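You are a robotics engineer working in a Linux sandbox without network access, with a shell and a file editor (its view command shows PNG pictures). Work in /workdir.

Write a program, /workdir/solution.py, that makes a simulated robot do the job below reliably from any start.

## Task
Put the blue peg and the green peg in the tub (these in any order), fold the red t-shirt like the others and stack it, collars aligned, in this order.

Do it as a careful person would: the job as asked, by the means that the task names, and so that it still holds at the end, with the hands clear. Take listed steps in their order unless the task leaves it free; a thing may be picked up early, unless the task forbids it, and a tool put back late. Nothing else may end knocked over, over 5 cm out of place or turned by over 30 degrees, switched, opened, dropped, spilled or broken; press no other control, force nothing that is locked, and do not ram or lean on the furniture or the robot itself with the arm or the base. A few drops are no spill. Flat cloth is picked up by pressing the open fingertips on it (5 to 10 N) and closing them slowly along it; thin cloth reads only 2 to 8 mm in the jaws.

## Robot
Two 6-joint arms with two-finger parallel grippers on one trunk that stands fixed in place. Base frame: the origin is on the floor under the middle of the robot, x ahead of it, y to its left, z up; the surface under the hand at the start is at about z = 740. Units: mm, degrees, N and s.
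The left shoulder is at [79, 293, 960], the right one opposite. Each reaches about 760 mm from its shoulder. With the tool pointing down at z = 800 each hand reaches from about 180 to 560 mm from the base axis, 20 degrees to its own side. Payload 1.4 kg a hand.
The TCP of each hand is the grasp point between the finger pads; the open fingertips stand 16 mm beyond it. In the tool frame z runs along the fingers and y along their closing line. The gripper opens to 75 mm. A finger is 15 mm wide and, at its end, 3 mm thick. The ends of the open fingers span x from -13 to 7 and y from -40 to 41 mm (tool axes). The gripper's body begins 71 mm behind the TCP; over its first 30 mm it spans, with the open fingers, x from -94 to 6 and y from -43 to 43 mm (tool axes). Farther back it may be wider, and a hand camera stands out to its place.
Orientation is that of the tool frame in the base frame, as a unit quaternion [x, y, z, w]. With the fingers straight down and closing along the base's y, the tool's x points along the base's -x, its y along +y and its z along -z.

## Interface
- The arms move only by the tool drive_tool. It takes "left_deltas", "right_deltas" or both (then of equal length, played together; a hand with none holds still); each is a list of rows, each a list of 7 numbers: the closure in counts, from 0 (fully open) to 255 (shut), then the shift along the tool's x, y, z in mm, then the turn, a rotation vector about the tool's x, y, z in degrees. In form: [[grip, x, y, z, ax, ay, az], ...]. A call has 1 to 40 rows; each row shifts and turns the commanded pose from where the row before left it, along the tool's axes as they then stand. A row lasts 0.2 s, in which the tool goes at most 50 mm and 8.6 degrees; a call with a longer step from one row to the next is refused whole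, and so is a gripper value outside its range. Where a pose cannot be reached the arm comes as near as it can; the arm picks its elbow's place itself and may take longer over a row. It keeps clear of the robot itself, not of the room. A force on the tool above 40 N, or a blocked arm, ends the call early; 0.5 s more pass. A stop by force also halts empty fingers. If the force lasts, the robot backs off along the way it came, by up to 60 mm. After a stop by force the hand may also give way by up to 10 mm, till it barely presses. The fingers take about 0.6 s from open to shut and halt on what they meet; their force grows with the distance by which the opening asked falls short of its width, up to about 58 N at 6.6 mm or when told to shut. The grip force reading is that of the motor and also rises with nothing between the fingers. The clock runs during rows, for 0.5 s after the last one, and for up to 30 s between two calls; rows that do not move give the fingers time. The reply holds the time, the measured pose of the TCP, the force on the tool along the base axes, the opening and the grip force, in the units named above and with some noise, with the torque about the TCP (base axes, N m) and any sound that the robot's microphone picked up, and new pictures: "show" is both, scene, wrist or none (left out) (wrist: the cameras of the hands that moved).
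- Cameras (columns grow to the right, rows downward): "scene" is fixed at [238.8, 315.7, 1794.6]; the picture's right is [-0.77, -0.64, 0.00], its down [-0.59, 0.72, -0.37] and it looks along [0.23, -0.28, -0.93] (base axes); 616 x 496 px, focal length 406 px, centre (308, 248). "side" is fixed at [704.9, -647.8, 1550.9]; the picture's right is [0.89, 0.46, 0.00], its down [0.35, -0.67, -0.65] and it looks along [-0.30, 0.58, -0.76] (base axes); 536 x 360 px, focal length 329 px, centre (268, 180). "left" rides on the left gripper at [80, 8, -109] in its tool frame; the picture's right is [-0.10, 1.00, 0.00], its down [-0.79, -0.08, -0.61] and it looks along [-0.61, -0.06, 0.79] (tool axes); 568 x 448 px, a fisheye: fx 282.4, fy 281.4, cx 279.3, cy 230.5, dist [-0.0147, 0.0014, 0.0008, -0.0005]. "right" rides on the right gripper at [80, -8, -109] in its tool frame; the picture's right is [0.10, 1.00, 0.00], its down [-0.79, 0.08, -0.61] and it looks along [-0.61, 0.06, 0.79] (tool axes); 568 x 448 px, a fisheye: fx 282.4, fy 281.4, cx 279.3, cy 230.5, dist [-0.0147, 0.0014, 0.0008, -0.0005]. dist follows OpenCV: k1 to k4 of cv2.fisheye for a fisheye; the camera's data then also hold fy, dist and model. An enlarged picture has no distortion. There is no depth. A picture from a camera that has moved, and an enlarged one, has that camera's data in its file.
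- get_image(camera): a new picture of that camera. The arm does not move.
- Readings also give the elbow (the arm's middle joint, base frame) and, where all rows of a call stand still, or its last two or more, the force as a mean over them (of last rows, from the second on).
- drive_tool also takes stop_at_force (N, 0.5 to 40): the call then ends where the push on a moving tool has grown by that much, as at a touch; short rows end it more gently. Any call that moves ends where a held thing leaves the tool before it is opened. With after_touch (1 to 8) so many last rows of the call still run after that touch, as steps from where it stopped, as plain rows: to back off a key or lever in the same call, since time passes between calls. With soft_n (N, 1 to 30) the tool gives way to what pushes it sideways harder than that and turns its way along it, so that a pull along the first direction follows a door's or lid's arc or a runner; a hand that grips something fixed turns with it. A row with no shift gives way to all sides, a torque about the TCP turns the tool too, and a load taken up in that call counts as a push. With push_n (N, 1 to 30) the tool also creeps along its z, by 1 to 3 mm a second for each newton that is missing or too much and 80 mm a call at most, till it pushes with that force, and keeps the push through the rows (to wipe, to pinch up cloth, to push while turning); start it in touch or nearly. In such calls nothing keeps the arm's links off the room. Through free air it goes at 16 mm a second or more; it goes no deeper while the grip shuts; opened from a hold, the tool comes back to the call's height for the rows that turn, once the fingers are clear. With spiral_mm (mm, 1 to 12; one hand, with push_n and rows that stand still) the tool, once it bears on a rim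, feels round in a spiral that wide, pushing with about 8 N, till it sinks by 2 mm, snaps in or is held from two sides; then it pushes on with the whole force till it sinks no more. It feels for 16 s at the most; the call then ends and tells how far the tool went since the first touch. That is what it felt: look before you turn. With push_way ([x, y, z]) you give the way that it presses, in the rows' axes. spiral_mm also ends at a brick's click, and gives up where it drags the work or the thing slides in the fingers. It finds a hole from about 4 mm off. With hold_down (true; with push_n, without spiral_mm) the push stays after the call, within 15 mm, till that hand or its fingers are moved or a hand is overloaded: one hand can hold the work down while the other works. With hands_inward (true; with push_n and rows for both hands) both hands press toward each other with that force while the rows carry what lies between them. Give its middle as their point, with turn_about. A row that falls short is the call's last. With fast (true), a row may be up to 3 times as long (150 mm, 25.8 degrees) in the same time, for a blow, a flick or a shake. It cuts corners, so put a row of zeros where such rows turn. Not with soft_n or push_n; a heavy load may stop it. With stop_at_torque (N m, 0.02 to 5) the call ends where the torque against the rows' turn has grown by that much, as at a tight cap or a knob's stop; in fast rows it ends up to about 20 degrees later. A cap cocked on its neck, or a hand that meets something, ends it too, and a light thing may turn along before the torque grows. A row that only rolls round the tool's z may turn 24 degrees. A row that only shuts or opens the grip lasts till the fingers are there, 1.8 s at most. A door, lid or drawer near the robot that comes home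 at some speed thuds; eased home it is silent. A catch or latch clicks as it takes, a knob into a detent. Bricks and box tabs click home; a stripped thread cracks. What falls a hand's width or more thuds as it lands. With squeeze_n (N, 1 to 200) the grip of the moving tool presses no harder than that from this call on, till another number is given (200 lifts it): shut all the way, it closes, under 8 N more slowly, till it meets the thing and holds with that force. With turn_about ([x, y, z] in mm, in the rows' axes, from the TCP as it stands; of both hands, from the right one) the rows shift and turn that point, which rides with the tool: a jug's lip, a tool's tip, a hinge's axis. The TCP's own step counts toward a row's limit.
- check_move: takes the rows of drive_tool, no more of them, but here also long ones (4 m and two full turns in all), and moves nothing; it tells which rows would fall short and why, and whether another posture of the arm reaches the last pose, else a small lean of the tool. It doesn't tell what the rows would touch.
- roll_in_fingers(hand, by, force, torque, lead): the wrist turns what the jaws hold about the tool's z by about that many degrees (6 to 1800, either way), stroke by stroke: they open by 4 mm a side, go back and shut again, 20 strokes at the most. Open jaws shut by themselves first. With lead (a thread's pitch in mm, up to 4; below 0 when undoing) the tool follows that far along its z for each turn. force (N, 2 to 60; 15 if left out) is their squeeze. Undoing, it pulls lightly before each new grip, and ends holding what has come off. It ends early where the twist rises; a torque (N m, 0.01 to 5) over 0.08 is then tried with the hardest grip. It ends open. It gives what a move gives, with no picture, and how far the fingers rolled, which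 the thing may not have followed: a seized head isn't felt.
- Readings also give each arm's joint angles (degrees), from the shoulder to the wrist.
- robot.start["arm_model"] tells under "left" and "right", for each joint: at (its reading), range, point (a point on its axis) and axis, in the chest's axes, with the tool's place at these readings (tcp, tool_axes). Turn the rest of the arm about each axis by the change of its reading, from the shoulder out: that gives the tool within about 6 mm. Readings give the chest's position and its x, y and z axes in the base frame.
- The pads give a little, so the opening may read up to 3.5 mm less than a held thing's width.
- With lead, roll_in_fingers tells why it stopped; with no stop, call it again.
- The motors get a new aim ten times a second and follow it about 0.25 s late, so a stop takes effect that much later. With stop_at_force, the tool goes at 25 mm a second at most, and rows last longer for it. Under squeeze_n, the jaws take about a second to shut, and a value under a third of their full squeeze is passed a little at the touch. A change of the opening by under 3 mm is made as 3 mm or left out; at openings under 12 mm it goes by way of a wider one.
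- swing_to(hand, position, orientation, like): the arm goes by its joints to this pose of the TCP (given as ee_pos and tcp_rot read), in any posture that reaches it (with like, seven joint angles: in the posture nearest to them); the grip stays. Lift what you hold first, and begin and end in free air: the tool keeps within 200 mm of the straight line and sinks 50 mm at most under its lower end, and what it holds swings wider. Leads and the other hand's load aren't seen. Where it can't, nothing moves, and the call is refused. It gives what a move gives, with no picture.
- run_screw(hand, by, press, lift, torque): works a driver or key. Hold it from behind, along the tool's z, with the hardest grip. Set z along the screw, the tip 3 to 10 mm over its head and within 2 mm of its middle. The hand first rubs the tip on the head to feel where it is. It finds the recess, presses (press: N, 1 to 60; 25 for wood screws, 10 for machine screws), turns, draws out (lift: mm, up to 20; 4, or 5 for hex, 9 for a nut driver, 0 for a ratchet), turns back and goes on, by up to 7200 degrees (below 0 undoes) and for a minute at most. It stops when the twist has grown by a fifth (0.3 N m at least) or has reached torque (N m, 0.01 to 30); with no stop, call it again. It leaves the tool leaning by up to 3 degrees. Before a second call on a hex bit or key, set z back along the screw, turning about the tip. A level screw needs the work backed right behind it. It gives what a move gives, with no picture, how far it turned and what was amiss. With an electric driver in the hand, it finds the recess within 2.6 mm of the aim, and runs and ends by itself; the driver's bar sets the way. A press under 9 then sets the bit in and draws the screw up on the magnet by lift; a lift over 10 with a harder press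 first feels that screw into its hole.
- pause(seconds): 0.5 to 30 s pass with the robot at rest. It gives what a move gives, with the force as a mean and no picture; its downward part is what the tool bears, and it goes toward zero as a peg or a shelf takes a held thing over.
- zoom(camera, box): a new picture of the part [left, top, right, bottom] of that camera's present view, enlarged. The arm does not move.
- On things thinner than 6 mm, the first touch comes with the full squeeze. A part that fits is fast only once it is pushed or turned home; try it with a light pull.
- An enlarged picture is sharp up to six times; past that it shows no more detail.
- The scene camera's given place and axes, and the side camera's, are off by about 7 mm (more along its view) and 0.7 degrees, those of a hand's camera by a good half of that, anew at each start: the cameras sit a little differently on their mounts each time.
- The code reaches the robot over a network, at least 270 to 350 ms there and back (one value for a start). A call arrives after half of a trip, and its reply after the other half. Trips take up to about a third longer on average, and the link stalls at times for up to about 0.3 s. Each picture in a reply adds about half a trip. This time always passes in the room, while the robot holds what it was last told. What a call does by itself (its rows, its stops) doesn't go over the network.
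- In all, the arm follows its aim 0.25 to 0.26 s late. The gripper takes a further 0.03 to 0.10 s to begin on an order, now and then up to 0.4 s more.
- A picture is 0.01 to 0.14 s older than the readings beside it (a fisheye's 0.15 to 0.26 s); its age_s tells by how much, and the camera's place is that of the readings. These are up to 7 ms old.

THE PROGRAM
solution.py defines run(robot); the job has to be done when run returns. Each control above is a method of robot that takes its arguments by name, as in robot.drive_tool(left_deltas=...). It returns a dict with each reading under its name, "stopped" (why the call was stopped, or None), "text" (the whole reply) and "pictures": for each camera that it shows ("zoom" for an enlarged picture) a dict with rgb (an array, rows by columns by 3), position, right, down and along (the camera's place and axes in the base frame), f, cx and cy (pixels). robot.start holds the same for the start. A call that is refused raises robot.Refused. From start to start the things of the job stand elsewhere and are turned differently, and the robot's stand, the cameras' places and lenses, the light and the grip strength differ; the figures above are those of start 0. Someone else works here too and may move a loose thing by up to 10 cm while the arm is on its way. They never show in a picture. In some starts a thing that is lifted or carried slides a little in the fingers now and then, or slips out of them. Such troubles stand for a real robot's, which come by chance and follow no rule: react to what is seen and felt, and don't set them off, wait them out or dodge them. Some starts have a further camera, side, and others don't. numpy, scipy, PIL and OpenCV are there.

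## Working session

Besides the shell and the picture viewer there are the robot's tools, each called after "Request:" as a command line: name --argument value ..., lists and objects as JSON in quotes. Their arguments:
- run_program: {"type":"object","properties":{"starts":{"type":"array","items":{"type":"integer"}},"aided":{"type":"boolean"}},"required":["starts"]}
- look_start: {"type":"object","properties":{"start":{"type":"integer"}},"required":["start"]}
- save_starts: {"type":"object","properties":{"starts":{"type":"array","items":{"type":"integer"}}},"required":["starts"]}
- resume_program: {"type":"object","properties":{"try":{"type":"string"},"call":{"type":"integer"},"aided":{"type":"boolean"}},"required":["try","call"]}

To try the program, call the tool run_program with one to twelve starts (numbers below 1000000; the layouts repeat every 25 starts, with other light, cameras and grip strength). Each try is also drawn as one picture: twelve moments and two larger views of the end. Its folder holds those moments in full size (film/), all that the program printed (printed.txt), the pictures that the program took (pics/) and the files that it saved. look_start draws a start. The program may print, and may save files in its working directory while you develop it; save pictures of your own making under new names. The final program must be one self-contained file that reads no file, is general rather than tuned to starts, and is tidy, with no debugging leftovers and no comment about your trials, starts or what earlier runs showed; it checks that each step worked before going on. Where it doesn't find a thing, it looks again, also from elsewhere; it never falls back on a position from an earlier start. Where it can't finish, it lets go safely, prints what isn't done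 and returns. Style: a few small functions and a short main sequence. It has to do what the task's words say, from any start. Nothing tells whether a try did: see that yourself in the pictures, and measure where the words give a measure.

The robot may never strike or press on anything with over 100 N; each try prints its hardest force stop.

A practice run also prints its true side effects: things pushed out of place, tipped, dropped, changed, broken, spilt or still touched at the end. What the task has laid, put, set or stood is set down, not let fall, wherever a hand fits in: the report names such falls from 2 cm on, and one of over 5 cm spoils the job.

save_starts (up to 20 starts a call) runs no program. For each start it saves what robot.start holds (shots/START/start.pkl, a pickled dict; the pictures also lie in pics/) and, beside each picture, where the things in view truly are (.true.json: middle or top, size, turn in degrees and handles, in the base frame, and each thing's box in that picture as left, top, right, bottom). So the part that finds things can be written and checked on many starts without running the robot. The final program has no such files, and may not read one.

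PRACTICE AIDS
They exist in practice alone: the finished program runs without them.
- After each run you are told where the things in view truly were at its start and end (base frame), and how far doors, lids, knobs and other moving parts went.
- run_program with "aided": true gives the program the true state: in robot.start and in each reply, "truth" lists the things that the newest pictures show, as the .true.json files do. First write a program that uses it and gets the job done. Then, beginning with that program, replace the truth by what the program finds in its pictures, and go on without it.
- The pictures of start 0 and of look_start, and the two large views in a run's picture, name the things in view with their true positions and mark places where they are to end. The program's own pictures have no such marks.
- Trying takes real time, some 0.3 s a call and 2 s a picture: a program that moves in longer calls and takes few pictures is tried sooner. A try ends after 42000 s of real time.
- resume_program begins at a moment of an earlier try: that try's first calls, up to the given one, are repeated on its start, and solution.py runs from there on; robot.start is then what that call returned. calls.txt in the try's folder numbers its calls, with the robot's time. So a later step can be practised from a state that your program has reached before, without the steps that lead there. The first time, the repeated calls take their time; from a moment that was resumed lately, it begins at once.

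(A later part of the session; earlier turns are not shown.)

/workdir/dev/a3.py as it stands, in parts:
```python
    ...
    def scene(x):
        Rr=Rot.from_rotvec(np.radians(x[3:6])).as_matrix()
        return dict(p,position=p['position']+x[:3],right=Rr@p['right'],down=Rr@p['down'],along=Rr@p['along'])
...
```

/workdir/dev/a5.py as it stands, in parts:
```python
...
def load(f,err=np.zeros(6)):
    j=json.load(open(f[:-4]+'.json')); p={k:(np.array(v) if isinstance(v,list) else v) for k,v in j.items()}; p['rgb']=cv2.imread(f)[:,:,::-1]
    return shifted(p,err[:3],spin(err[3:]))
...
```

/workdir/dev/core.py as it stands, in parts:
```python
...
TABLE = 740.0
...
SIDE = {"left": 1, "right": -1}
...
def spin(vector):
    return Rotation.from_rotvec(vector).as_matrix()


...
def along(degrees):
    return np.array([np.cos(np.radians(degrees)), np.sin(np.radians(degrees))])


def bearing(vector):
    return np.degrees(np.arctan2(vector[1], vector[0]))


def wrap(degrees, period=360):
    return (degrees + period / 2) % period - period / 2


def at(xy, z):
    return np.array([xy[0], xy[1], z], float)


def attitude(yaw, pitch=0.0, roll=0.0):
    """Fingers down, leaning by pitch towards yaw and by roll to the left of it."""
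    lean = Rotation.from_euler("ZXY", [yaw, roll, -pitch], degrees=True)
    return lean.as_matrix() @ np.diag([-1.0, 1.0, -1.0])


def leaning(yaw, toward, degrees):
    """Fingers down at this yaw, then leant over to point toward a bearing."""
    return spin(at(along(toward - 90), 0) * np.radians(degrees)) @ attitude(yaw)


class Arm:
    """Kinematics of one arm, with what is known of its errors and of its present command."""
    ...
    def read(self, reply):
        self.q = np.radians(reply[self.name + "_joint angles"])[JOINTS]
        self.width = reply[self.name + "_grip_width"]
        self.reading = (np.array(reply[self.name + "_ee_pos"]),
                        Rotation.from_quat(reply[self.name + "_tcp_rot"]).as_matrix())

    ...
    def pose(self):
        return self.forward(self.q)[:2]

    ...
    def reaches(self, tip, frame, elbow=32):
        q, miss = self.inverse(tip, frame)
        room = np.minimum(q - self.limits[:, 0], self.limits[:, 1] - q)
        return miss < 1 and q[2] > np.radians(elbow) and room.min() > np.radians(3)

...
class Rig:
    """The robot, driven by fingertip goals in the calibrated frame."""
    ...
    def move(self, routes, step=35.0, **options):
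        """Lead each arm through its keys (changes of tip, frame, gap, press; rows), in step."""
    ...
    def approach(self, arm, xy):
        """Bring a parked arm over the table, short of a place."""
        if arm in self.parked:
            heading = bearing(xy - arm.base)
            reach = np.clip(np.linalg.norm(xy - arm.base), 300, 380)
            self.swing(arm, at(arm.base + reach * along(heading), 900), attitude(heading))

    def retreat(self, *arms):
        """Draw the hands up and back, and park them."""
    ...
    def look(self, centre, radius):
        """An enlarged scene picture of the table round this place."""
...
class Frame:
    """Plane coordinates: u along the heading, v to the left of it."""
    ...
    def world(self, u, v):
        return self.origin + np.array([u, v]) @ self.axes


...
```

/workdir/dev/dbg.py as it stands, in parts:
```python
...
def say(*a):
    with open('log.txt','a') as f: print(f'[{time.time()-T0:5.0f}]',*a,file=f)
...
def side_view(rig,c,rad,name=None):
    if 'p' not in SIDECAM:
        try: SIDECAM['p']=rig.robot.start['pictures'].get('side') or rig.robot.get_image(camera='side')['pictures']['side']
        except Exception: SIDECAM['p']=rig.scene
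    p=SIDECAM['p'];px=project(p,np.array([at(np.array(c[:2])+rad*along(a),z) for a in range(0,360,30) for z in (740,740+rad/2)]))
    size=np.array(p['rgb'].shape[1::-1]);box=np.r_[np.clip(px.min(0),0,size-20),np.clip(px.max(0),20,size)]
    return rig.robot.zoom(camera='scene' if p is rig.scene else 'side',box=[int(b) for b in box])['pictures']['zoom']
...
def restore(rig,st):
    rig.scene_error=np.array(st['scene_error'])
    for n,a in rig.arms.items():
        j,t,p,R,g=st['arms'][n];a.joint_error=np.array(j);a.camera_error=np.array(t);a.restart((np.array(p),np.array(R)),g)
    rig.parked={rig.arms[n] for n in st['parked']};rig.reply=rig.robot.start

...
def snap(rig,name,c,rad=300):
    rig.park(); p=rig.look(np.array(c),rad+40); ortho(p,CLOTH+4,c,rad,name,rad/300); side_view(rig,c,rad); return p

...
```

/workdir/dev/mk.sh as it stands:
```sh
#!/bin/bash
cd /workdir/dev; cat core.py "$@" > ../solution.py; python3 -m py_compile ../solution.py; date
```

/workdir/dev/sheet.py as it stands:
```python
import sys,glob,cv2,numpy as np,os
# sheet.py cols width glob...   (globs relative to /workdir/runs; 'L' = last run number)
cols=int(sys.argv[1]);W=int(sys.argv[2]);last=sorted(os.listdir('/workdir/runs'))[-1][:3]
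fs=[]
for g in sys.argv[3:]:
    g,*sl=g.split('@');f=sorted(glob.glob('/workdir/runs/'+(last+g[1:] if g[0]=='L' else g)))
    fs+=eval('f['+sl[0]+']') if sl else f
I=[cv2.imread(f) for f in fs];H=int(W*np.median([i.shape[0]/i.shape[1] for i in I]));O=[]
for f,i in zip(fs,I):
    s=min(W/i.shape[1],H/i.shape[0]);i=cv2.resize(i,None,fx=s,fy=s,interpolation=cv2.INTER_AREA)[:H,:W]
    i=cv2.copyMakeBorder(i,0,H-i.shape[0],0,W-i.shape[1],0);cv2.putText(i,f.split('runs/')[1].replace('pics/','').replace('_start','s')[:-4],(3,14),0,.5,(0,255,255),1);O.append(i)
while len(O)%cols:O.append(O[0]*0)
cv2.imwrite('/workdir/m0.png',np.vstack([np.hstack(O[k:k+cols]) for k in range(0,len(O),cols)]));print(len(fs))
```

```bash
cd /workdir; cat dev/e11.py; cat runs/013_start183/log.txt | cut -c1-200 | head -40; tail -25 runs/013_start183/calls.txt; cat runs/012_start183/state_o4.txt; cat runs/013_start183/printed.txt | head; ls runs/013_start183/pics | head -30
```

```text
def lean(out,tilt,roll=0.0):
    return tilted(attitude(wrap(bearing(out)+90,180)),out,tilt)@spin([0,0,-np.sign(out[1])*np.radians(roll)])
def probe(rig,routes):
    d={}
    for arm,poses in routes.items():
        p,R=arm.command; rows=[]
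        for tip,fr in poses:
            q,miss=arm.inverse(tip,fr)
            if miss>2: return 'IK'
            tcp,ax=arm.chain(q)[:2]
            rows.append([0,*(R.T@(tcp-p)).tolist(),*np.degrees(turn_between(R,ax)).tolist()]); p,R=tcp,ax
        d[arm.name+'_deltas']=rows
    return rig.robot.check_move(**d)['text']

def experiment(robot):
    import re
    rig=Rig(robot); L,R=rig.left,rig.right; rig.park()
    approach(rig,L,np.array([450,150.])); approach(rig,R,np.array([450,-150.]))
    rig.move({L:[dict(tip=at([420,65],860),frame=lean(along(90),65))],R:[dict(tip=at([420,-65],860),frame=lean(along(-90),60))]})
    side_view(rig,[350,0],350)
    say(probe(rig,{L:[(at([400,65],830),lean(along(90),65))]}))
    for name,c,yaw in ((1,(276,-421),-1),(5,(272,-333),-2),(4,(289,-352),10),(8,(291,-449),12),(12,(290,-488),23),(3,(355,-392),20),(9,(311,-453),-2),('x',(260,-380),15)):
        P=Frame(c,yaw); say('--',name)
        for splay,tilt,roll in ((0,65,0),(0,58,0),(10,65,0),(-10,65,0),(0,72,0),(0,65,-15),(10,65,-15)):
            fl=lean(along(yaw+90+splay),tilt,roll); tr=max(t for t in range(10,50,2) if R.reaches(at(P.world(0,-65),830),lean(along(yaw-90),t))); fr=lean(along(yaw-90),tr)
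            ds=[40,30,20,10,0,-10,-20,-30]
            while ds and L.inverse(at(P.world(ds[0],65),795),fl)[1]>2: ds.pop(0)
            if not ds: say((splay,tilt,roll),'IK'); continue
            pl=[(at(P.world(ds[0],65)+[40,80],850),fl),(at(P.world(ds[0],65),850),fl)]+[(at(P.world(d,65),795),fl) for d in ds]
            pr=[(at(P.world(0,-65)+[40,80],830),fr),(at(P.world(0,-65),830),fr)]+[(at(P.world(min(d,0),-65),795),fr) for d in ds]
            t=probe(rig,{L:pl,R:pr}); m=re.findall(r'(left|right)[^;]*?row (\d+): ([^;]*)',t)
            say((splay,tilt,roll),tr,ds[0],t[:230].replace('\n',' '))
    P=Frame((291,-449),12)
    rig.move({L:[dict(tip=at(P.world(20,65),850),frame=lean(along(102),65))],R:[dict(tip=at(P.world(20,-65),850),frame=lean(along(-78),28))]})
    side_view(rig,[300,-300],350); rig.look(np.array([300,-300.]),350)
[   19]   11.1  l goal [420.  65. 860.] off [-4.8  0.8 -6.5] rot [-1.6  0.6 -0.6] F [0.3 0.  2.2] w 75.0 
[   19]   11.1  r goal [420. -65. 860.] off [-5.   0.3 -4.5] rot [1.6 0.7 0.4] F [-1.2  0.1  2.1] w 75.0 
[   21] every row is in reach
[   21] -- 1
[   22] (0, 65, 0) 42 40 left hand would fall short: row 9, 10 (row 9: the arm would meet the robot's body; short by 7.0 mm and 0.0 degrees; no clear posture reaches the last pose from here)
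[   22] (0, 58, 0) 42 40 left hand would fall short: row 9, 10 (row 9: the arm would meet the robot's body; short by 4.0 mm and 0.0 degrees; no clear posture reaches the last pose from here)
[   23] (10, 65, 0) 42 40 left hand would fall short: row 7, 8, 9, 10 (row 7: the arm would meet the robot's body; short by 8.0 mm and 0.0 degrees; no clear posture reaches the last pose from here)
[   24] (-10, 65, 0) 42 30 every row is in reach
[   25] (0, 72, 0) 42 40 left hand would fall short: row 9, 10 (row 9: the arm would meet the robot's body; short by 7.0 mm and 0.0 degrees; no clear posture reaches the last pose from here; it does w
[   26] (0, 65, -15) 42 40 left hand would fall short: row 9, 10 (row 9: the arm would meet the robot's body; short by 4.0 mm and 0.0 degrees; no clear posture reaches the last pose from here; it does
[   27] (10, 65, -15) 42 40 left hand would fall short: row 7, 8, 9, 10 (row 7: the arm would meet the robot's body; short by 6.0 mm and 0.0 degrees; no clear posture reaches the last pose from here; 
[   27] -- 5
[   27] (0, 65, 0) 48 40 left hand would fall short: row 9, 10 (row 9: the arm would meet the robot's body; short by 8.0 mm and 0.0 degrees; no clear posture reaches the last pose from here; it does w
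[   28] (0, 58, 0) 48 40 left hand would fall short: row 9, 10 (row 9: the arm would meet the robot's body; short by 5.0 mm and 0.0 degrees; no clear posture reaches the last pose from here; it does w
[   29] (10, 65, 0) 48 40 left hand would fall short: row 7, 8, 9, 10 (row 7: the arm would meet the robot's body; short by 8.0 mm and 0.0 degrees; no clear posture reaches the last pose from here; it
[   29] (-10, 65, 0) 48 40 every row is in reach
[   30] (0, 72, 0) 48 40 left hand would fall short: row 9, 10 (row 9: the arm would meet the robot's body; short by 8.0 mm and 0.0 degrees; no clear posture reaches the last pose from here; it does w
[   31] (0, 65, -15) 48 40 left hand would fall short: row 9, 10 (row 9: the arm would meet the robot's body; short by 4.0 mm and 0.0 degrees; no clear posture reaches the last pose from here; it does
[   32] (10, 65, -15) 48 40 left hand would fall short: row 7, 8, 9, 10 (row 7: the arm would meet the robot's body; short by 7.0 mm and 0.0 degrees; no clear posture reaches the last pose from here; 
[   32] -- 4
[   33] (0, 65, 0) 46 40 left hand would fall short: row 7, 8, 9, 10 (row 7: the arm would meet the robot's body; short by 10.0 mm and 0.0 degrees; no clear posture reaches the last pose from here; it
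[   34] (0, 58, 0) 46 40 left hand would fall short: row 7, 8, 9, 10 (row 7: the arm would meet the robot's body; short by 7.0 mm and 0.0 degrees; no clear posture reaches the last pose from here; it 
[   35] (10, 65, 0) 46 40 left hand would fall short: row 5, 6, 7, 8, 9, 10 (row 5: the arm would meet the robot's body; short by 6.0 mm and 0.0 degrees; no clear posture reaches the last pose from he
[   36] (-10, 65, 0) 46 40 left hand would fall short: row 9, 10 (row 9: the arm would meet the robot's body; short by 9.0 mm and 0.0 degrees; no clear posture reaches the last pose from here; it does
[   37] (0, 72, 0) 46 40 left hand would fall short: row 7, 8, 9, 10 (row 7: the arm would meet the robot's body; short by 11.0 mm and 0.0 degrees; no clear posture reaches the last pose from here; it
[   38] (0, 65, -15) 46 40 left hand would fall short: row 7, 8, 9, 10 (row 7: the arm would meet the robot's body; short by 7.0 mm and 0.0 degrees; no clear posture reaches the last pose from here; i
[   39] (10, 65, -15) 46 40 left hand would fall short: row 5, 6, 7, 8, 9, 10 (row 5: the arm would meet the robot's body; short by 7.0 mm and 0.0 degrees; no clear posture reaches the last pose from 
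[   39] -- 8
[   40] (0, 65, 0) 30 40 left hand would fall short: row 7, 8, 9, 10 (row 7: the arm would meet the robot's body; short by 13.0 mm and 0.0 degrees; no clear posture reaches the last pose from here)
[   41] (0, 58, 0) 30 40 left hand would fall short: row 7, 8, 9, 10 (row 7: the arm would meet the robot's body; short by 10.0 mm and 0.0 degrees; no clear posture reaches the last pose from here)
[   41] (10, 65, 0) 30 40 left hand would fall short: row 5, 6, 7, 8, 9, 10 (row 5: the arm would meet the robot's body; short by 9.0 mm and 0.0 degrees; no clear posture reaches the last pose from he
[   42] (-10, 65, 0) 30 40 left hand would fall short: row 9, 10 (row 9: the arm would meet the robot's body; short by 13.0 mm and 0.0 degrees; no clear posture reaches the last pose from here)
[   43] (0, 72, 0) 30 40 left hand would fall short: row 6, 7, 8, 9, 10 (row 6: the arm would meet the robot's body; short by 5.0 mm and 0.0 degrees; no clear posture reaches the last pose from here; 
[   44] (0, 65, -15) 30 40 left hand would fall short: row 7, 8, 9, 10 (row 7: the arm would meet the robot's body; short by 11.0 mm and 0.0 degrees; no clear posture reaches the last pose from here; 
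[   45] (10, 65, -15) 30 40 left hand would fall short: row 5, 6, 7, 8, 9, 10 (row 5: the arm would meet the robot's body; short by 11.0 mm and 0.0 degrees; no clear posture reaches the last pose from
[   45] -- 12
[   46] (0, 65, 0) 24 40 left hand would fall short: row 3, 4, 5, 6, 7, 8, 9, 10 (row 3: the arm would meet the robot's body; short by 26.0 mm and 0.0 degrees; no clear posture reaches the last pose f
[   46] (0, 58, 0) 24 40 IK
[   47] (10, 65, 0) 24 40 left hand would fall short: row 3, 4, 5, 6, 7, 8, 9, 10 (row 3: the arm would meet the robot's body; short by 31.0 mm and 0.0 degrees; no clear posture reaches the last pose 
[   48] (-10, 65, 0) 24 40 left hand would fall short: row 5, 6, 7, 8, 9, 10 (row 5: the arm would meet the robot's body; short by 9.0 mm and 0.0 degrees; no clear posture reaches the last pose from h
39 24.3 s check_move
40 24.7 s check_move
41 25.1 s check_move
42 25.5 s check_move
43 25.9 s check_move
44 26.4 s check_move
45 26.7 s check_move
46 27.1 s check_move
47 27.6 s check_move
48 28.1 s check_move
49 28.5 s check_move
50 29.0 s check_move
51 29.5 s check_move
52 29.9 s check_move
53 30.3 s check_move
54 30.7 s check_move
55 31.1 s check_move
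56 31.4 s check_move
57 31.8 s check_move
58 32.2 s check_move
59 32.6 s check_move
60 33.0 s check_move
61 36.6 s drive_tool
62 37.0 s zoom
63 37.5 s zoom
{'scene_error': [-0.6362403779081772, 0.07125933101067362, 5.849718064521661, -0.0008812604847687799, 0.0005401849075874155, 0.0009905197664652706], 'arms': {'left': ([-0.006571369384088463, 0.023481716844525994, -0.0006887750253553716, 0.013293857951024354, 0.00828232666308672, -0.06485810658170948], [4.100235663830317, 2.1840098380727238, -0.9106456493474646], [121.58851397032004, 600.7207544800804, 981.1509266641312], [[-0.11586925035971254, -0.9931533049954855, 0.014860336389948632], [-0.9926331067347421, 0.11631599554695221, 0.03391319203577254], [-0.03540949357463351, -0.010821365739388113, -0.9993142978104146]], 26.0), 'right': ([0.0008183168346166152, 0.0019218472251739329, -0.002898256091414657, -0.007864274293831451, -0.012025048828145618, 0.03399258336543729], [2.5704815681266084, -0.27757707353815897, -1.1371515301480577], [108.68209893947595, -595.9286600459825, 975.186117004892], [[-0.20620704299290335, 0.9784169720371293, -0.013374761673316742], [0.9784648950812452, 0.20630748031017818, 0.0066085294667681165], [0.009225210771064519, -0.01172400945754481, -0.999888715352098]], 26.0)}, 'parked': ['left', 'right'], 't': 176.6}000_left.json
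000_left.png
000_right.json
000_right.png
000_scene.json
000_scene.png
000_side.json
000_side.png
008_zoom.json
008_zoom.png
068_zoom.json
068_zoom.png
070_zoom.json
070_zoom.png
```

```bash
cd /workdir; python3 dev/sheet.py 4 380 '012_start*/o4.png'; grep -h PACKET runs/012_*/log.txt | cut -c8-100; python3 - <<'E'
import json,glob
for f in sorted(glob.glob('/workdir/shots/8/pics/*scene.true.json')):
    print(json.dumps(json.load(open(f)))[:3000])
E
```

```text
6
 PACKET [417.3   7.6] -0.5 [225.  220.8] fill 0.88
 PACKET [ 278.3 -414.7] 21.1 [233.3 276.8] fill 0.8
 PACKET [368.7 -10.6] -1.9 [210.5 210.8] fill 0.85
 PACKET [ 274.4 -373.2] 9.9 [213.7 341.5] fill 0.7
 PACKET [376.4  -4.6] 4.5 [211.5 198. ] fill 0.85
 PACKET [ 272.4 -389.7] 12.6 [192.6 312.5] fill 0.78
 PACKET [415.4   8.7] -5.3 [229.1 251.9] fill 0.85
 PACKET [ 293.2 -396.4] 37.2 [237.3 317.7] fill 0.74
 PACKET [372.4  -6.5] 1.1 [213.4 202.6] fill 0.87
 PACKET [ 269.3 -402.9] 12.8 [197.3 252.7] fill 0.82
 PACKET [417.8  12.2] -3.6 [208.5 208. ] fill 0.83
 PACKET [ 273.5 -411.4] 12.4 [204.3 303.9] fill 0.76
{"time_s": 0.0, "things": [{"name": "blue peg", "centre": [493.0, 428.0, 747.0], "size": [82.0, 23.0, 15.0], "yaw": 6.0, "tilt": 0, "foot_top_z": [740.0, 755.0], "box": [109, 239, 120, 272]}, {"name": "peg tub", "top": [552.0, -446.0, 744.0], "size": [114.0, 84.0], "yaw": -110.0}, {"name": "green peg", "centre": [461.0, 305.0, 747.0], "size": [82.0, 23.0, 15.0], "yaw": -68.0, "tilt": 0, "foot_top_z": [740.0, 755.0], "box": [145, 254, 180, 275]}, {"name": "red t-shirt", "centre": [426.0, -4.0, 742.0], "corners": [[647.0, 176.0, 742.0], [296.0, 240.0, 743.0], [327.0, -263.0, 743.0], [667.0, -156.0, 742.0]], "top_z": 748.0, "own_corners": [[647.0, 176.0, 742.0], [667.0, -156.0, 742.0], [327.0, -263.0, 743.0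], [296.0, 240.0, 743.0]], "lies_open": 1.0, "neck": [223.0, -17.0, 742.0], "box": [187, 178, 404, 360]}, {"name": "black key stem", "centre": [320.0, 795.0, 764.0], "size": [10.0, 10.0, 40.0], "yaw": -90.0, "tilt": 0, "foot_top_z": [744.0, 784.0]}, {"name": "brass contact rail", "centre": [385.0, 777.0, 755.0], "size": [88.0, 4.0, 23.0], "yaw": -90.0, "tilt": 0, "foot_top_z": [744.0, 767.0]}, {"name": "black key stem", "centre": [320.0, 830.0, 764.0], "size": [10.0, 10.0, 40.0], "yaw": -90.0, "tilt": 0, "foot_top_z": [744.0, 784.0]}, {"name": "black key stem", "centre": [320.0, 865.0, 764.0], "size": [10.0, 10.0, 40.0], "yaw": -90.0, "tilt": 0, "foot_top_z": [744.0, 784.0]}, {"name": "black key stem", "centre": [320.0, 900.0, 764.0], "size": [10.0, 10.0, 40.0], "yaw": -90.0, "tilt": 0, "foot_top_z": [744.0, 784.0]}, {"name": "folded yellow t-shirt", "centre": [291.0, -449.0, 771.0], "size": [189.0, 229.0, 21.0], "yaw": -78.0, "tilt": 0, "foot_top_z": [761.0, 782.0], "box": [446, 255, 539, 339]}, {"name": "folded blue t-shirt", "centre": [305.0, -448.0, 750.0], "size": [189.0, 229.0, 21.0], "yaw": -80.0, "tilt": 0, "foot_top_z": [738.0, 762.0]}]}
```

```bash
cd /workdir/dev; cat > e13.py <<'E'
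PILE=782.0
def side_axes(out,tilt,roll=0.0):
    return leaning(wrap(bearing(out)+90,180),bearing(-out),tilt)@spin([0,0,-np.sign(out[1])*np.radians(roll)])

def scoop_goal(xy,floor,out,tilt,gap,held=None,**more):
    t=np.radians(tilt); g=gap if held is None else held
    return dict(tip=at(xy,floor+3*np.sin(t))+at(-out*np.cos(t),np.sin(t))*g/2,frame=side_axes(out,tilt),gap=gap,**more)

def scoop(rig,edges,depth,tilt,gap,held,clear):
    floors=dict.fromkeys(edges,TABLE)
    def G(s,z,gap=gap,**m): return {a:scoop_goal(E-out*s,floors[a]+z,out,tilt,gap,**m) for a,(E,out) in edges.items()}
    def go(*st,**o): rig.move({a:[g[a] for g in st] for a in edges},**o)
    for a,(E,out) in edges.items(): rig.approach(a,E+out*120+[50,0])
    go(G(-20,90),G(-20,20),G(-20,0,step=8),G(-20,0,press=4.,rows=2),tag='feel')
    floors={a:TABLE+np.clip(a.pose()[0][2]-a.goal['tip'][2],-8,12) for a in edges}
    go(G(-20,10,press=0.),G(-16,clear,step=4),G(depth,clear,step=7),G(depth,clear),tag='slide',show='wrist')
    go(G(depth,clear,0.,held=held,rows=6),G(depth,clear,0.,held=held,rows=3),tag='shut',squeeze_n=25)

def carry(rig,f,size,pile,P):
    L,R=rig.left,rig.right; d=P['d']; depth=P['depth']; tilt=P['tilt']; half=size[1]/2
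    splay={L:P['splay'],R:0}
    out=lambda a,F: along(F.yaw+90*SIDE[a.name]+splay[a])
    scoop(rig,{a:(f.world(d,half*SIDE[a.name]),out(a,f)) for a in (L,R)},depth,tilt,50.,10,P['clear'])
    last=max(t for t in range(15,67,3) if t==15 or all(R.reaches(at(pile.world(d,-half+depth-k),z),side_axes(out(R,pile),t)) for k,z in ((0,PILE+10),(55,PILE+15),(0,PILE+P['H']))))
    say('last',last)
    def keys(F,z,sag,tr,tl=tilt,back=0,gap=0.,**m):
        return {a:scoop_goal(F.world(d,(half-sag)*SIDE[a.name])-out(a,F)*(depth-back),z,out(a,F),tr if a is R else tl,gap,10 if gap==0 else None,**m) for a in (L,R)}
    def go(*st,**o): rig.move({a:[g[a] for g in st] for a in (L,R)},**o)
    go(keys(f,TABLE+P['H']+20,P['sag'],55,step=12),tag='lift',show='wrist'); side_view(rig,f.origin,200); rig.look(f.origin,200)
    mid=lambda t: Frame(f.origin+(pile.origin-f.origin)*t+[30*np.sin(np.pi*t),0],f.yaw+(pile.yaw-f.yaw)*t)
    go(*[keys(mid(t),PILE+P['H'],P['sag'],55+(last-55)*t,step=25) for t in (.25,.5,.75,1)],tag='over',show='wrist'); side_view(rig,pile.origin,200); rig.look(pile.origin,200)
    go(keys(pile,PILE+30,P['sag']/2,last,step=10),keys(pile,PILE+8,0,last,step=8),tag='down',show='wrist'); side_view(rig,pile.origin,200); rig.look(pile.origin,200)
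    go(keys(pile,PILE+8,0,last,gap=30.,rows=3),keys(pile,PILE+8,0,last,gap=30.,rows=2),keys(pile,PILE+10,0,last,back=depth+15,gap=30.,step=10),tag='release',squeeze_n=200)
    go(keys(pile,PILE+90,0,10,back=depth+15,gap=30.),tag='up')
    rig.move({L:[dict(tip=at([400,0],900),frame=attitude(-45))]})
    rig.retreat(L); rig.retreat(R)

def experiment(robot):
    rig=Rig(robot); restore(rig,STATE)
    P=dict(d=5,depth=36,tilt=66,splay=-10,clear=1.,H=90,sag=12)
    carry(rig,Frame([376.4,-4.6],4.5),[211.5,198.],Frame([290,-443],13),P)
    p=snap(rig,'o5',[290,-443],200)
E
echo "STATE=$(cat ../runs/012_start183/state_o4.txt)" > st.py; ./mk.sh dbg.py st.py e13.py
```

```text
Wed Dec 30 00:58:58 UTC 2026
```

Request:
resume_program --try "012_start183" --call 77

```text
start 183: the program ran to its end; ended at 209 s after 16 calls; force stops 0; side effects: red tee is still touched; picture: runs/015_start183/film.png
truly, at the start (base frame, mm): blue peg middle [493.0, 428.0, 747.0], turned 6.0 degrees; peg tub top [552.0, -446.0, 744.0], turned -110.0 degrees; green peg middle [461.0, 305.0, 747.0], turned -68.0 degrees; red t-shirt middle [426.0, -4.0, 742.0], its own corners (two of the hem, then the upper outer ends) [[647.0, 176.0, 742.0], [667.0, -156.0, 742.0], [327.0, -263.0, 743.0], [296.0, 240.0, 743.0]], the middle of its top edge [223.0, -17.0, 742.0], 100% lying open; black key stem middle [320.0, 795.0, 764.0], turned -90.0 degrees; brass contact rail middle [385.0, 777.0, 755.0], turned -90.0 degrees; folded yellow t-shirt middle [291.0, -449.0, 771.0], turned -78.0 degrees; folded blue t-shirt middle [305.0, -448.0, 750.0], turned -80.0 degrees; black key stem middle [320.0, 830.0, 764.0], turned -90.0 degrees
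truly, at the end (base frame, mm): blue peg middle [493.0, 428.0, 747.0], turned 6.0 degrees; peg tub top [552.0, -446.0, 744.0], turned -110.0 degrees; green peg middle [461.0, 305.0, 747.0], turned -68.0 degrees; red t-shirt middle [289.0, -442.0, 805.0], its own corners (two of the hem, then the upper outer ends) [[367.0, -412.0, 784.0], [356.0, -493.0, 797.0], [329.0, -498.0, 808.0], [311.0, -368.0, 823.0]], the middle of its top edge [379.0, -417.0, 788.0], 21% lying open; folded yellow t-shirt middle [291.0, -449.0, 771.0], turned -78.0 degrees; folded blue t-shirt middle [305.0, -448.0, 750.0], turned -80.0 degrees; white test plug middle [380.0, -640.0, 746.0], turned -90.0 degrees; white test lead middle [262.0, -664.0, 743.0]; white test plug middle [380.0, -688.0, 746.0], turned -90.0 degrees; tub middle [552.0, -446.0, 765.0], turned -110.0 degrees; red test plug middle [380.0, -742.0, 746.0], turned -90.0 degrees; red test lead middle [262.0, -766.0, 743.0]
```

```bash
cd /workdir; cut -c1-190 runs/015_start183/log.txt; ls runs/015_start183/pics; python3 dev/sheet.py 4 470 'L_start183/pics/*zoom.png@-8:'
```

```text
[ 1389]  186.7 feel l goal [374.6 104.3 765.6] off [-1.3  0.1 -7.6] rot [-1.   0.  -0.2] F [-4.8 -0.8  4. ] w 50.4 
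[ 1389]  186.7 feel r goal [ 389.9 -112.7  765.6] off [-2.   1.6 -0.7] rot [0.2 0.4 0.6] F [-3.7 -0.2  6.6] w 49.8 
[ 1418]  190.1 slide l goal [369.2  48.5 759. ] off [3.1 3.8 2.2] rot [ 0.9 -0.5 -0.5] F [ 3.9  3.5 -1.1] w 50.4 
[ 1418]  190.1 slide r goal [385.5 -56.9 765.8] off [ 0.7 -1.1  0.3] rot [-0.7  0.2  0.4] F [ 3.8 -0.9 -3.5] w 50.0 
[ 1482]  193.1 shut l goal [370.   56.6 740.7] off [ 2.8 -2.8  3.5] rot [ 0.7 -0.   1.2] F [-3.8 -0.6  4. ] w 9.9 
[ 1482]  193.1 shut r goal [386.2 -65.  747.6] off [3.1 3.2 2.8] rot [-0.5 -0.1 -1.5] F [-3.1  0.8  4.3] w 7.6 
[ 1482] last 24
[ 1571]  196.0 lift l goal [370.9  44.7 857.3] off [ 1.1  1.9 -3.6] rot [-0.3 -0.2 -0.3] F [-0.9 -0.2 -4. ] w 8.8 
[ 1571]  196.0 lift r goal [385.2 -52.2 856.6] off [ 2.2 -1.2 -0.7] rot [-0.4 -0.5  0.3] F [-0.8 -1.2 -2.9] w 6.9 
[ 1736]  202.6 over l goal [ 277.3 -395.1  879.3] off [-1.   0.3  5.2] rot [0.7 0.4 0.8] F [-5.2  9.9  0.3] w 8.8 
[ 1736]  202.6 over r goal [ 305.3 -487.1  875.3] off [0.1 4.3 0.5] rot [-0.5  0.   0.2] F [-4.6  4.1 -1.2] w 6.7 
[ 1882]  208.9 down l goal [ 275.5 -390.6  822.5] off [-0.   0.  -0.1] rot [-0.   0.   0.1] F [-0.5  0.8  0.6] w 8.8 
[ 1882]  208.9 down r goal [ 308.6 -492.4  803.3] off [0. 0. 0.] rot [0. 0. 0.] F [-0.3 -0.5  0.6] w 6.7 
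[ 1882] FAILED ^^^^^^^^^^^^^^^^^
  File "solution.py", line 581, in go
    def go(*st,**o): rig.move({a:[g[a] for g in st] for a in (L,R)},**o)
                     ~~~~~~~~^^^^^^^^^^^^^^^^^^^^^^^^^^^^^^^^^^^^^^^^^^^
  File "solution.py", line 511, in _logged
    try: return _move(self,routes,step,**o)
                ~~~~~^^^^^^^^^^^^^^^^^^^^^^
  File "solution.py", line 196, in move
    return self.play(poses, goals, options)
           ~~~~~~~~~^^^^^^^^^^^^^^^^^^^^^^^
  File "solution.py", line 225, in play
    raise Trouble("a hand fell short of its way")
<run_path>.Trouble: a hand fell short of its way

102_zoom.json
102_zoom.png
103_scene.json
103_scene.png
107_left.json
107_left.png
107_right.json
107_right.png
110_left.json
110_left.png
110_right.json
110_right.png
111_side.json
111_side.png
112_zoom.json
112_zoom.png
113_zoom.json
113_zoom.png
114_left.json
114_left.png
114_right.json
114_right.png
116_zoom.json
116_zoom.png
117_zoom.json
117_zoom.png
118_left.json
118_left.png
118_right.json
118_right.png
5
```

View /workdir/m0.png

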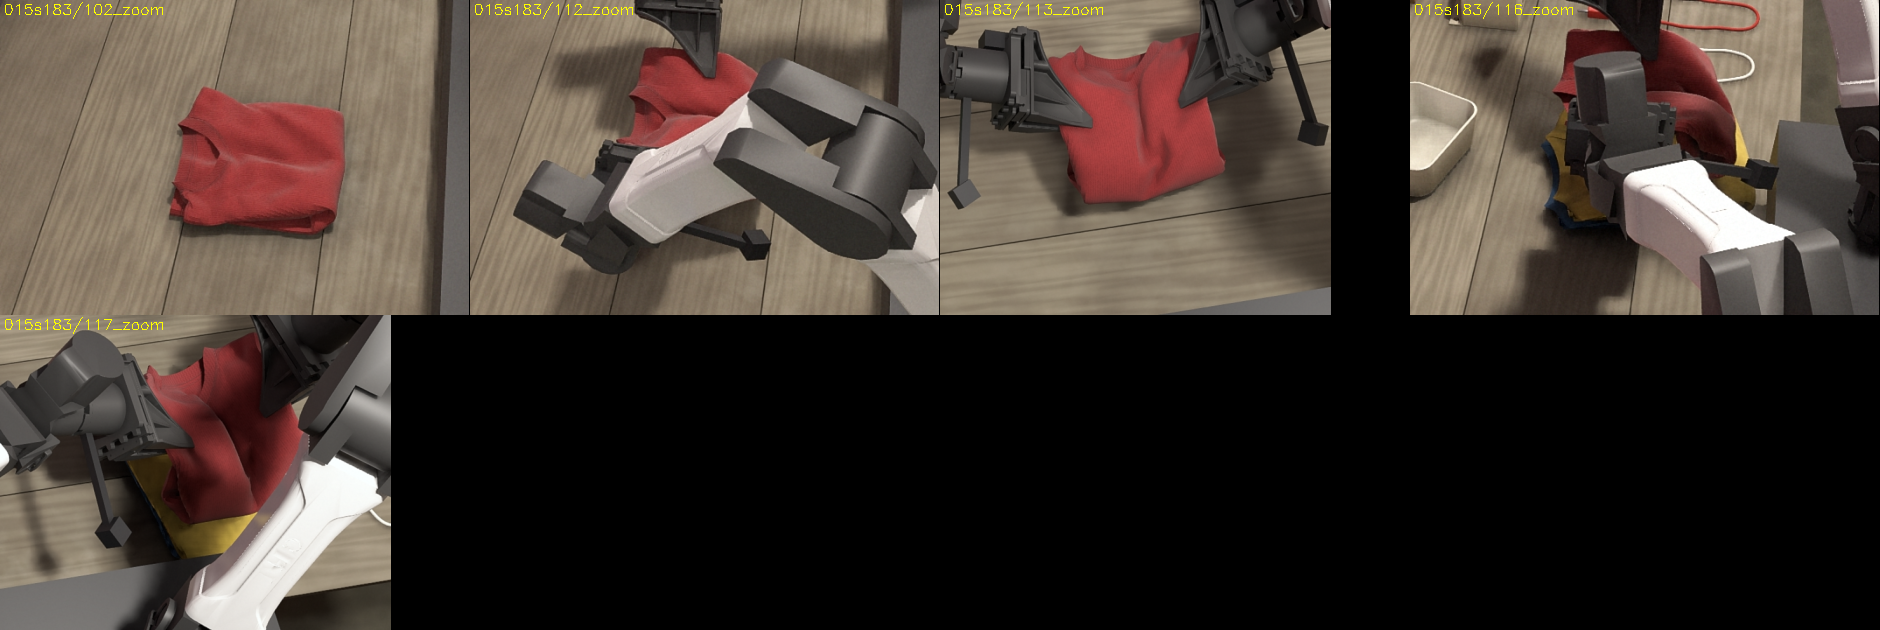

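```bash
cd /workdir; tail -8 runs/015_start183/calls.txt; cat runs/015_start183/printed.txt; python3 dev/sheet.py 4 470 'L_start183/pics/11[048]_*t.png' 'L_start183/film/*@-2:'; ls runs/015_start183/film; python3 -c "
import json;print(json.load(open('/workdir/runs/015_start183/pics/118_left.json')))"
```

```text
86 197.1 s zoom
87 197.6 s zoom
88 202.6 s drive_tool
89 203.3 s zoom
90 203.7 s zoom
91 206.5 s drive_tool
92 207.9 s swing_to
93 208.9 s swing_to
8
00_0s.png
01_18s.png
02_31s.png
03_48s.png
04_62s.png
05_81s.png
06_94s.png
07_120s.png
08_135s.png
09_165s.png
10_178s.png
11_209s.png
{'position': [185.4, -283.2, 884.7], 'right': [0.0392, 0.3586, -0.9327], 'down': [0.7584, 0.5971, 0.2614], 'along': [0.6506, -0.7176, -0.2486], 'f': 282.4, 'cx': 279.3, 'cy': 230.5, 'fy': 281.4, 'dist': [-0.0147, 0.0014, 0.0008, -0.0005], 'model': 'fisheye', 'age_s': 0.18}
```

View /workdir/m0.png

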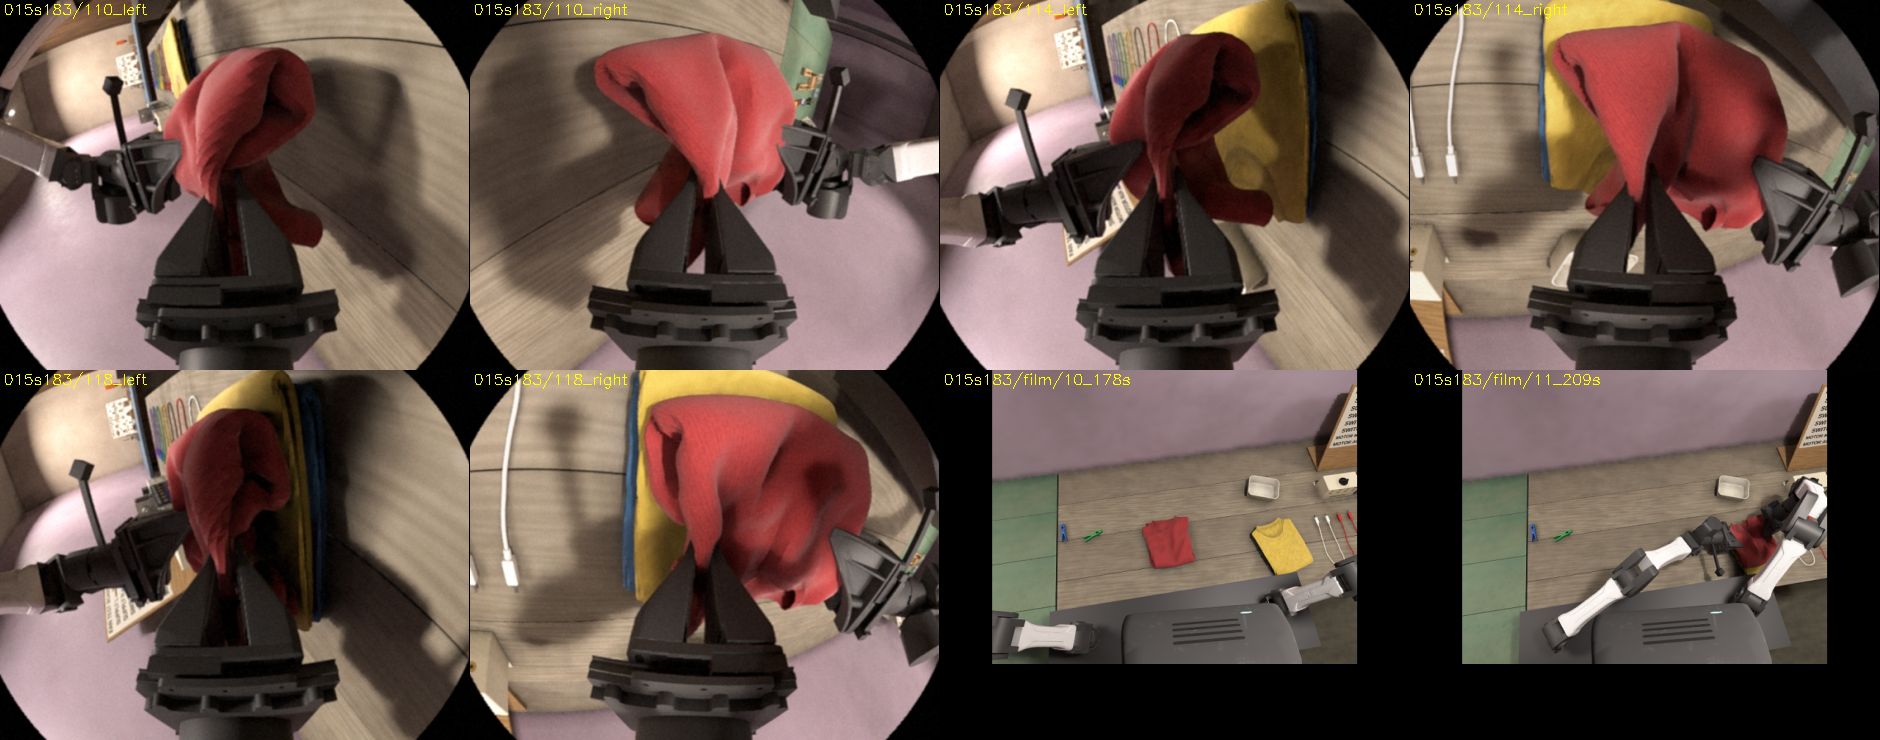

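```bash
cd /workdir/dev; cat > b1.py <<'E'
import pickle,sys
from core import *
np.set_printoptions(precision=0,suppress=True,linewidth=200)
st=pickle.load(open('/workdir/shots/0/start.pkl','rb')); L=Arm('left',st); R=Arm('right',st)
def side_axes(out,tilt): return leaning(wrap(bearing(out)+90,180),bearing(-out),tilt)
piles=[(339,-402,4),(276,-421,-1),(298,-392,3),(355,-392,20),(289,-352,10),(272,-333,-2),(347,-464,-20),(319,-392,0),(291,-449,12),(311,-453,-2),(342,-431,6),(327,-391,11),(290,-488,23)]
for i,(x,y,yaw) in enumerate(piles):
    P=Frame([x,y],yaw); s=f'{i:2d} '
    for tilt in (66,75):
      for splay in (-20,-10,0,10,20):
        fr=side_axes(along(yaw+90+splay),tilt)
        us=[u for u in range(-40,120,5) if all(L.reaches(at(P.world(u,v),z),fr,elbow=24) for v,z in ((62,795),(50,860))) and (at(P.world(u,62),795)+fr@[80,0,-125])[0]>=196]
        s+=f'{us[0]:4d}..{us[-1]:3d}' if us else '     -   '
      s+=' |'
    s+=str([max([t for t in range(0,67,3) if all(R.reaches(at(P.world(u,v),z),side_axes(along(yaw-90),t),elbow=24) for v,z in ((-62,795),(-50,860),(-110,810)))],default=-1) for u in (0,30,70)])
    print(s)
E
python3 b1.py
```

```text
 0      -    -40..  5 -40.. 50 -30.. 90 -15..115 | -40..-30 -40.. 25 -40.. 70 -30..110 -15..115 |[30, 27, 21]
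 1      -    -20.. 10   0.. 55  20.. 95  35..115 | -40..-25 -25.. 30   0.. 75  20..115  35..115 |[36, 33, 30]
 2  -40..  0 -30.. 55 -10..100   5..115  20..115 | -40.. 25 -30.. 75 -10..115  10..115  25..115 |[36, 36, 30]
 3  -40.. 70 -40..115 -25..115 -10..115   0..115 | -40..100 -40..115 -20..115  -5..115   5..115 |[24, 18, 15]
 4  -20..115   0..115  20..115  35..115  45..115 | -20..115   0..115  20..115  35..115  50..115 |[42, 39, 33]
 5  -40.. 60 -20..110   0..115  20..115  35..115 | -40.. 80 -25..115   0..115  20..115  40..115 |[51, 51, 45]
 6      -        -        -        -        -    |     -        -        -        -        -    |[36, 30, 21]
 7  -40..-40 -40.. 15 -40.. 60 -20.. 95  -5..115 | -40..-20 -40.. 35 -40.. 80 -20..115  -5..115 |[36, 33, 30]
 8      -      5.. 30  25.. 90  40..115  50..115 | -20.. -5   5.. 65  25..115  40..115  55..115 |[27, 24, 21]
 9      -        -    -40..-35 -20..  5  -5.. 35 |     -        -    -40..-10 -20.. 30   0.. 60 |[30, 24, 21]
10      -    -40..-40 -40.. 15 -30.. 55 -15.. 85 |     -    -40..-10 -40.. 40 -25.. 80 -10..110 |[24, 21, 15]
11  -40.. 25 -35.. 85 -15..115   0..115  10..115 | -40.. 55 -35..110 -15..115   0..115  15..115 |[30, 27, 21]
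12      -        -     55..110  65..115  75..115 |     -     40..100  60..115  70..115  80..115 |[18, 18, 15]
```

```bash
cd /workdir/dev; python3 - <<'E'
s=open('e13.py').read()
s=s.replace("mid=lambda t: Frame(f.origin+(pile.origin-f.origin)*t+[30*np.sin(np.pi*t),0],f.yaw+(pile.yaw-f.yaw)*t)",
"off=lambda u: Frame(pile.world(u,0),pile.yaw)\n    mid=lambda t: Frame(f.origin+(off(P['ahead']).origin-f.origin)*t+[20*np.sin(np.pi*t),0],f.yaw+(pile.yaw-f.yaw)*t)")
s=s.replace("go(keys(pile,PILE+30,P['sag']/2,last,step=10),","go(keys(off(P['ahead']/4),PILE+30,P['sag']/2,last,step=10),")
s=s.replace("P=dict(d=5,depth=36,tilt=66,splay=-10,clear=1.,H=90,sag=12)","P=dict(d=42,depth=36,tilt=66,splay=0,clear=1.,H=80,sag=12,ahead=0)")
open('e13.py','w').write(s)
E
./mk.sh dbg.py st.py e13.py
```

```text
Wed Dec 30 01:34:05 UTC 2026
```

Request:
resume_program --try "012_start183" --call 77

```text
start 183: the program ran to its end; ended at 212 s after 18 calls; force stops 0; side effects: none; picture: runs/016_start183/film.png
truly, at the start (base frame, mm): blue peg middle [493.0, 428.0, 747.0], turned 6.0 degrees; peg tub top [552.0, -446.0, 744.0], turned -110.0 degrees; green peg middle [461.0, 305.0, 747.0], turned -68.0 degrees; red t-shirt middle [426.0, -4.0, 742.0], its own corners (two of the hem, then the upper outer ends) [[647.0, 176.0, 742.0], [667.0, -156.0, 742.0], [327.0, -263.0, 743.0], [296.0, 240.0, 743.0]], the middle of its top edge [223.0, -17.0, 742.0], 100% lying open; black key stem middle [320.0, 795.0, 764.0], turned -90.0 degrees; brass contact rail middle [385.0, 777.0, 755.0], turned -90.0 degrees; folded yellow t-shirt middle [291.0, -449.0, 771.0], turned -78.0 degrees; folded blue t-shirt middle [305.0, -448.0, 750.0], turned -80.0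 degrees; black key stem middle [320.0, 830.0, 764.0], turned -90.0 degrees
truly, at the end (base frame, mm): blue peg middle [493.0, 428.0, 747.0], turned 6.0 degrees; peg tub top [552.0, -446.0, 744.0], turned -110.0 degrees; green peg middle [461.0, 305.0, 747.0], turned -68.0 degrees; red t-shirt middle [321.0, -427.0, 802.0], its own corners (two of the hem, then the upper outer ends) [[384.0, -416.0, 804.0], [356.0, -498.0, 808.0], [336.0, -521.0, 803.0], [316.0, -361.0, 806.0]], the middle of its top edge [388.0, -424.0, 803.0], 16% lying open; folded yellow t-shirt middle [300.0, -462.0, 771.0], turned -97.0 degrees; folded blue t-shirt middle [305.0, -448.0, 750.0], turned -80.0 degrees; white test plug middle [380.0, -640.0, 746.0], turned -90.0 degrees; white test plug middle [380.0, -688.0, 746.0], turned -90.0 degrees; white test lead middle [262.0, -664.0, 743.0]; red test plug middle [380.0, -742.0, 746.0], turned -90.0 degrees; tub middle [552.0, -446.0, 765.0], turned -110.0 degrees; red test lead middle [262.0, -766.0, 743.0]; red test plug middle [380.0, -790.0, 746.0], turned -90.0 degrees; brown test plug middle [381.0, -844.0, 746.0], turned -90.0 degrees
```

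```bash
cd /workdir; cut -c1-190 runs/016_start183/log.txt; python3 dev/sheet.py 4 470 'L_start183/pics/*zoom.png@-8:' 'L_start183/pics/*left.png@-3:' 'L_start183/o5.png'
```

```text
[   15]  186.7 feel l goal [409.7 107.2 765.6] off [-0.7 -0.6 -7.6] rot [-1.1 -0.1 -0.1] F [-3.6 -0.6  3.7] w 50.4 
[   15]  186.7 feel r goal [ 426.8 -109.8  765.6] off [-1.9  1.6 -0.6] rot [0.1 0.2 0.7] F [-4.2 -0.7  6. ] w 49.8 
[   41]  190.1 slide l goal [414.1  51.4 759. ] off [1.5 1.6 1.4] rot [ 0.2 -0.3  0.2] F [ 0.8 -0.1  2.5] w 50.4 
[   41]  190.1 slide r goal [422.4 -54.  765.9] off [ 1.8 -2.3  1. ] rot [-1.2 -0.2  0.8] F [ 5.1 -3.  -3. ] w 50.0 
[   89]  193.0 shut l goal [413.5  59.5 740.7] off [-0.5 -1.5  2.3] rot [0.6 0.4 0.8] F [-4.1 -0.7  3.9] w 6.7 
[   89]  193.0 shut r goal [423.1 -62.1 747.7] off [-1.4  1.3  3.4] rot [-0.2  0.4  0.2] F [-4.8  0.3  3.8] w 8.4 
[   89] last 24
[  145]  195.8 lift l goal [414.4  47.5 847.3] off [-1.7  3.5 -7. ] rot [-0.8 -0.1 -1.1] F [ 1.  -0.6 -3.7] w 6.1 
[  145]  195.8 lift r goal [422.  -49.3 846.6] off [ 2.7 -1.3 -0.9] rot [-0.4 -0.3  0.4] F [ 1.2 -0.2 -4. ] w 6.7 
[  285]  202.3 over l goal [ 319.9 -385.8  869.3] off [-0.8 -0.4  5.4] rot [0.7 0.4 0.4] F [-5.2  9.8  0.8] w 6.1 
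[  285]  202.3 over r goal [ 341.4 -478.8  865.3] off [-1.1  5.2  1.3] rot [-0.8 -0.3  0.4] F [-5.5  4.7 -1.1] w 6.7 
[  387]  206.2 down l goal [ 317.2 -374.1  797.3] off [ 1.2 -5.6 16.7] rot [ 1.7 -0.5  0.4] F [-0.3 -1.   1.8] w 6.1 
[  387]  206.2 down r goal [ 344.1 -490.5  793.3] off [-2.4  5.4 10.6] rot [-0.5  0.4 -0.1] F [-1.7  1.7  7.9] w 6.7 
[  662]  210.5 release l goal [ 306.7 -328.4  808.4] off [ -5.8  -0.5 -11.7] rot [-1.   0.5 -0.9] F [ 2.9 -7.3 -3.3] w 30.2 
[  662]  210.5 release r goal [ 353.5 -531.3  799.3] off [2.4 2.2 1.3] rot [ 0.3 -0.2 -0.4] F [-5.3  5.7  0.6] w 30.0 
[  691]  212.2 up l goal [ 306.7 -328.4  888.4] off [-2.6 -2.5  0.2] rot [0.7 0.4 0.5] F [-2.2  0.7 -2.4] w 30.2 
[  691]  212.2 up r goal [ 353.2 -530.2  875.1] off [ 4.  -2.2  2.2] rot [ 0.3 -1.1  0.1] F [ 4.1 -4.1  1.5] w 30.0 
[  691]  212.2  l goal [ 306.7 -328.4  888.4] off [-2.6 -2.5  0.2] rot [0.7 0.4 0.5] F [-2.2  0.7 -2.4] w 30.2 
[  691] FAILED carry
    rig.move({L:[dict(tip=at([400,0],900),frame=attitude(-45))]})
    ~~~~~~~~^^^^^^^^^^^^^^^^^^^^^^^^^^^^^^^^^^^^^^^^^^^^^^^^^^^^^
  File "solution.py", line 511, in _logged
    try: return _move(self,routes,step,**o)
                ~~~~~^^^^^^^^^^^^^^^^^^^^^^
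  File "solution.py", line 193, in move
    poses = {arm: arm.commands(goals[arm]) for arm in routes}
                  ~~~~~~~~~~~~^^^^^^^^^^^^
  File "solution.py", line 148, in commands
    raise Trouble(f"the {self.name} hand cannot reach {goal['tip'].round()}")
<run_path>.Trouble: the left hand cannot reach [393. -23. 899.]

10
```

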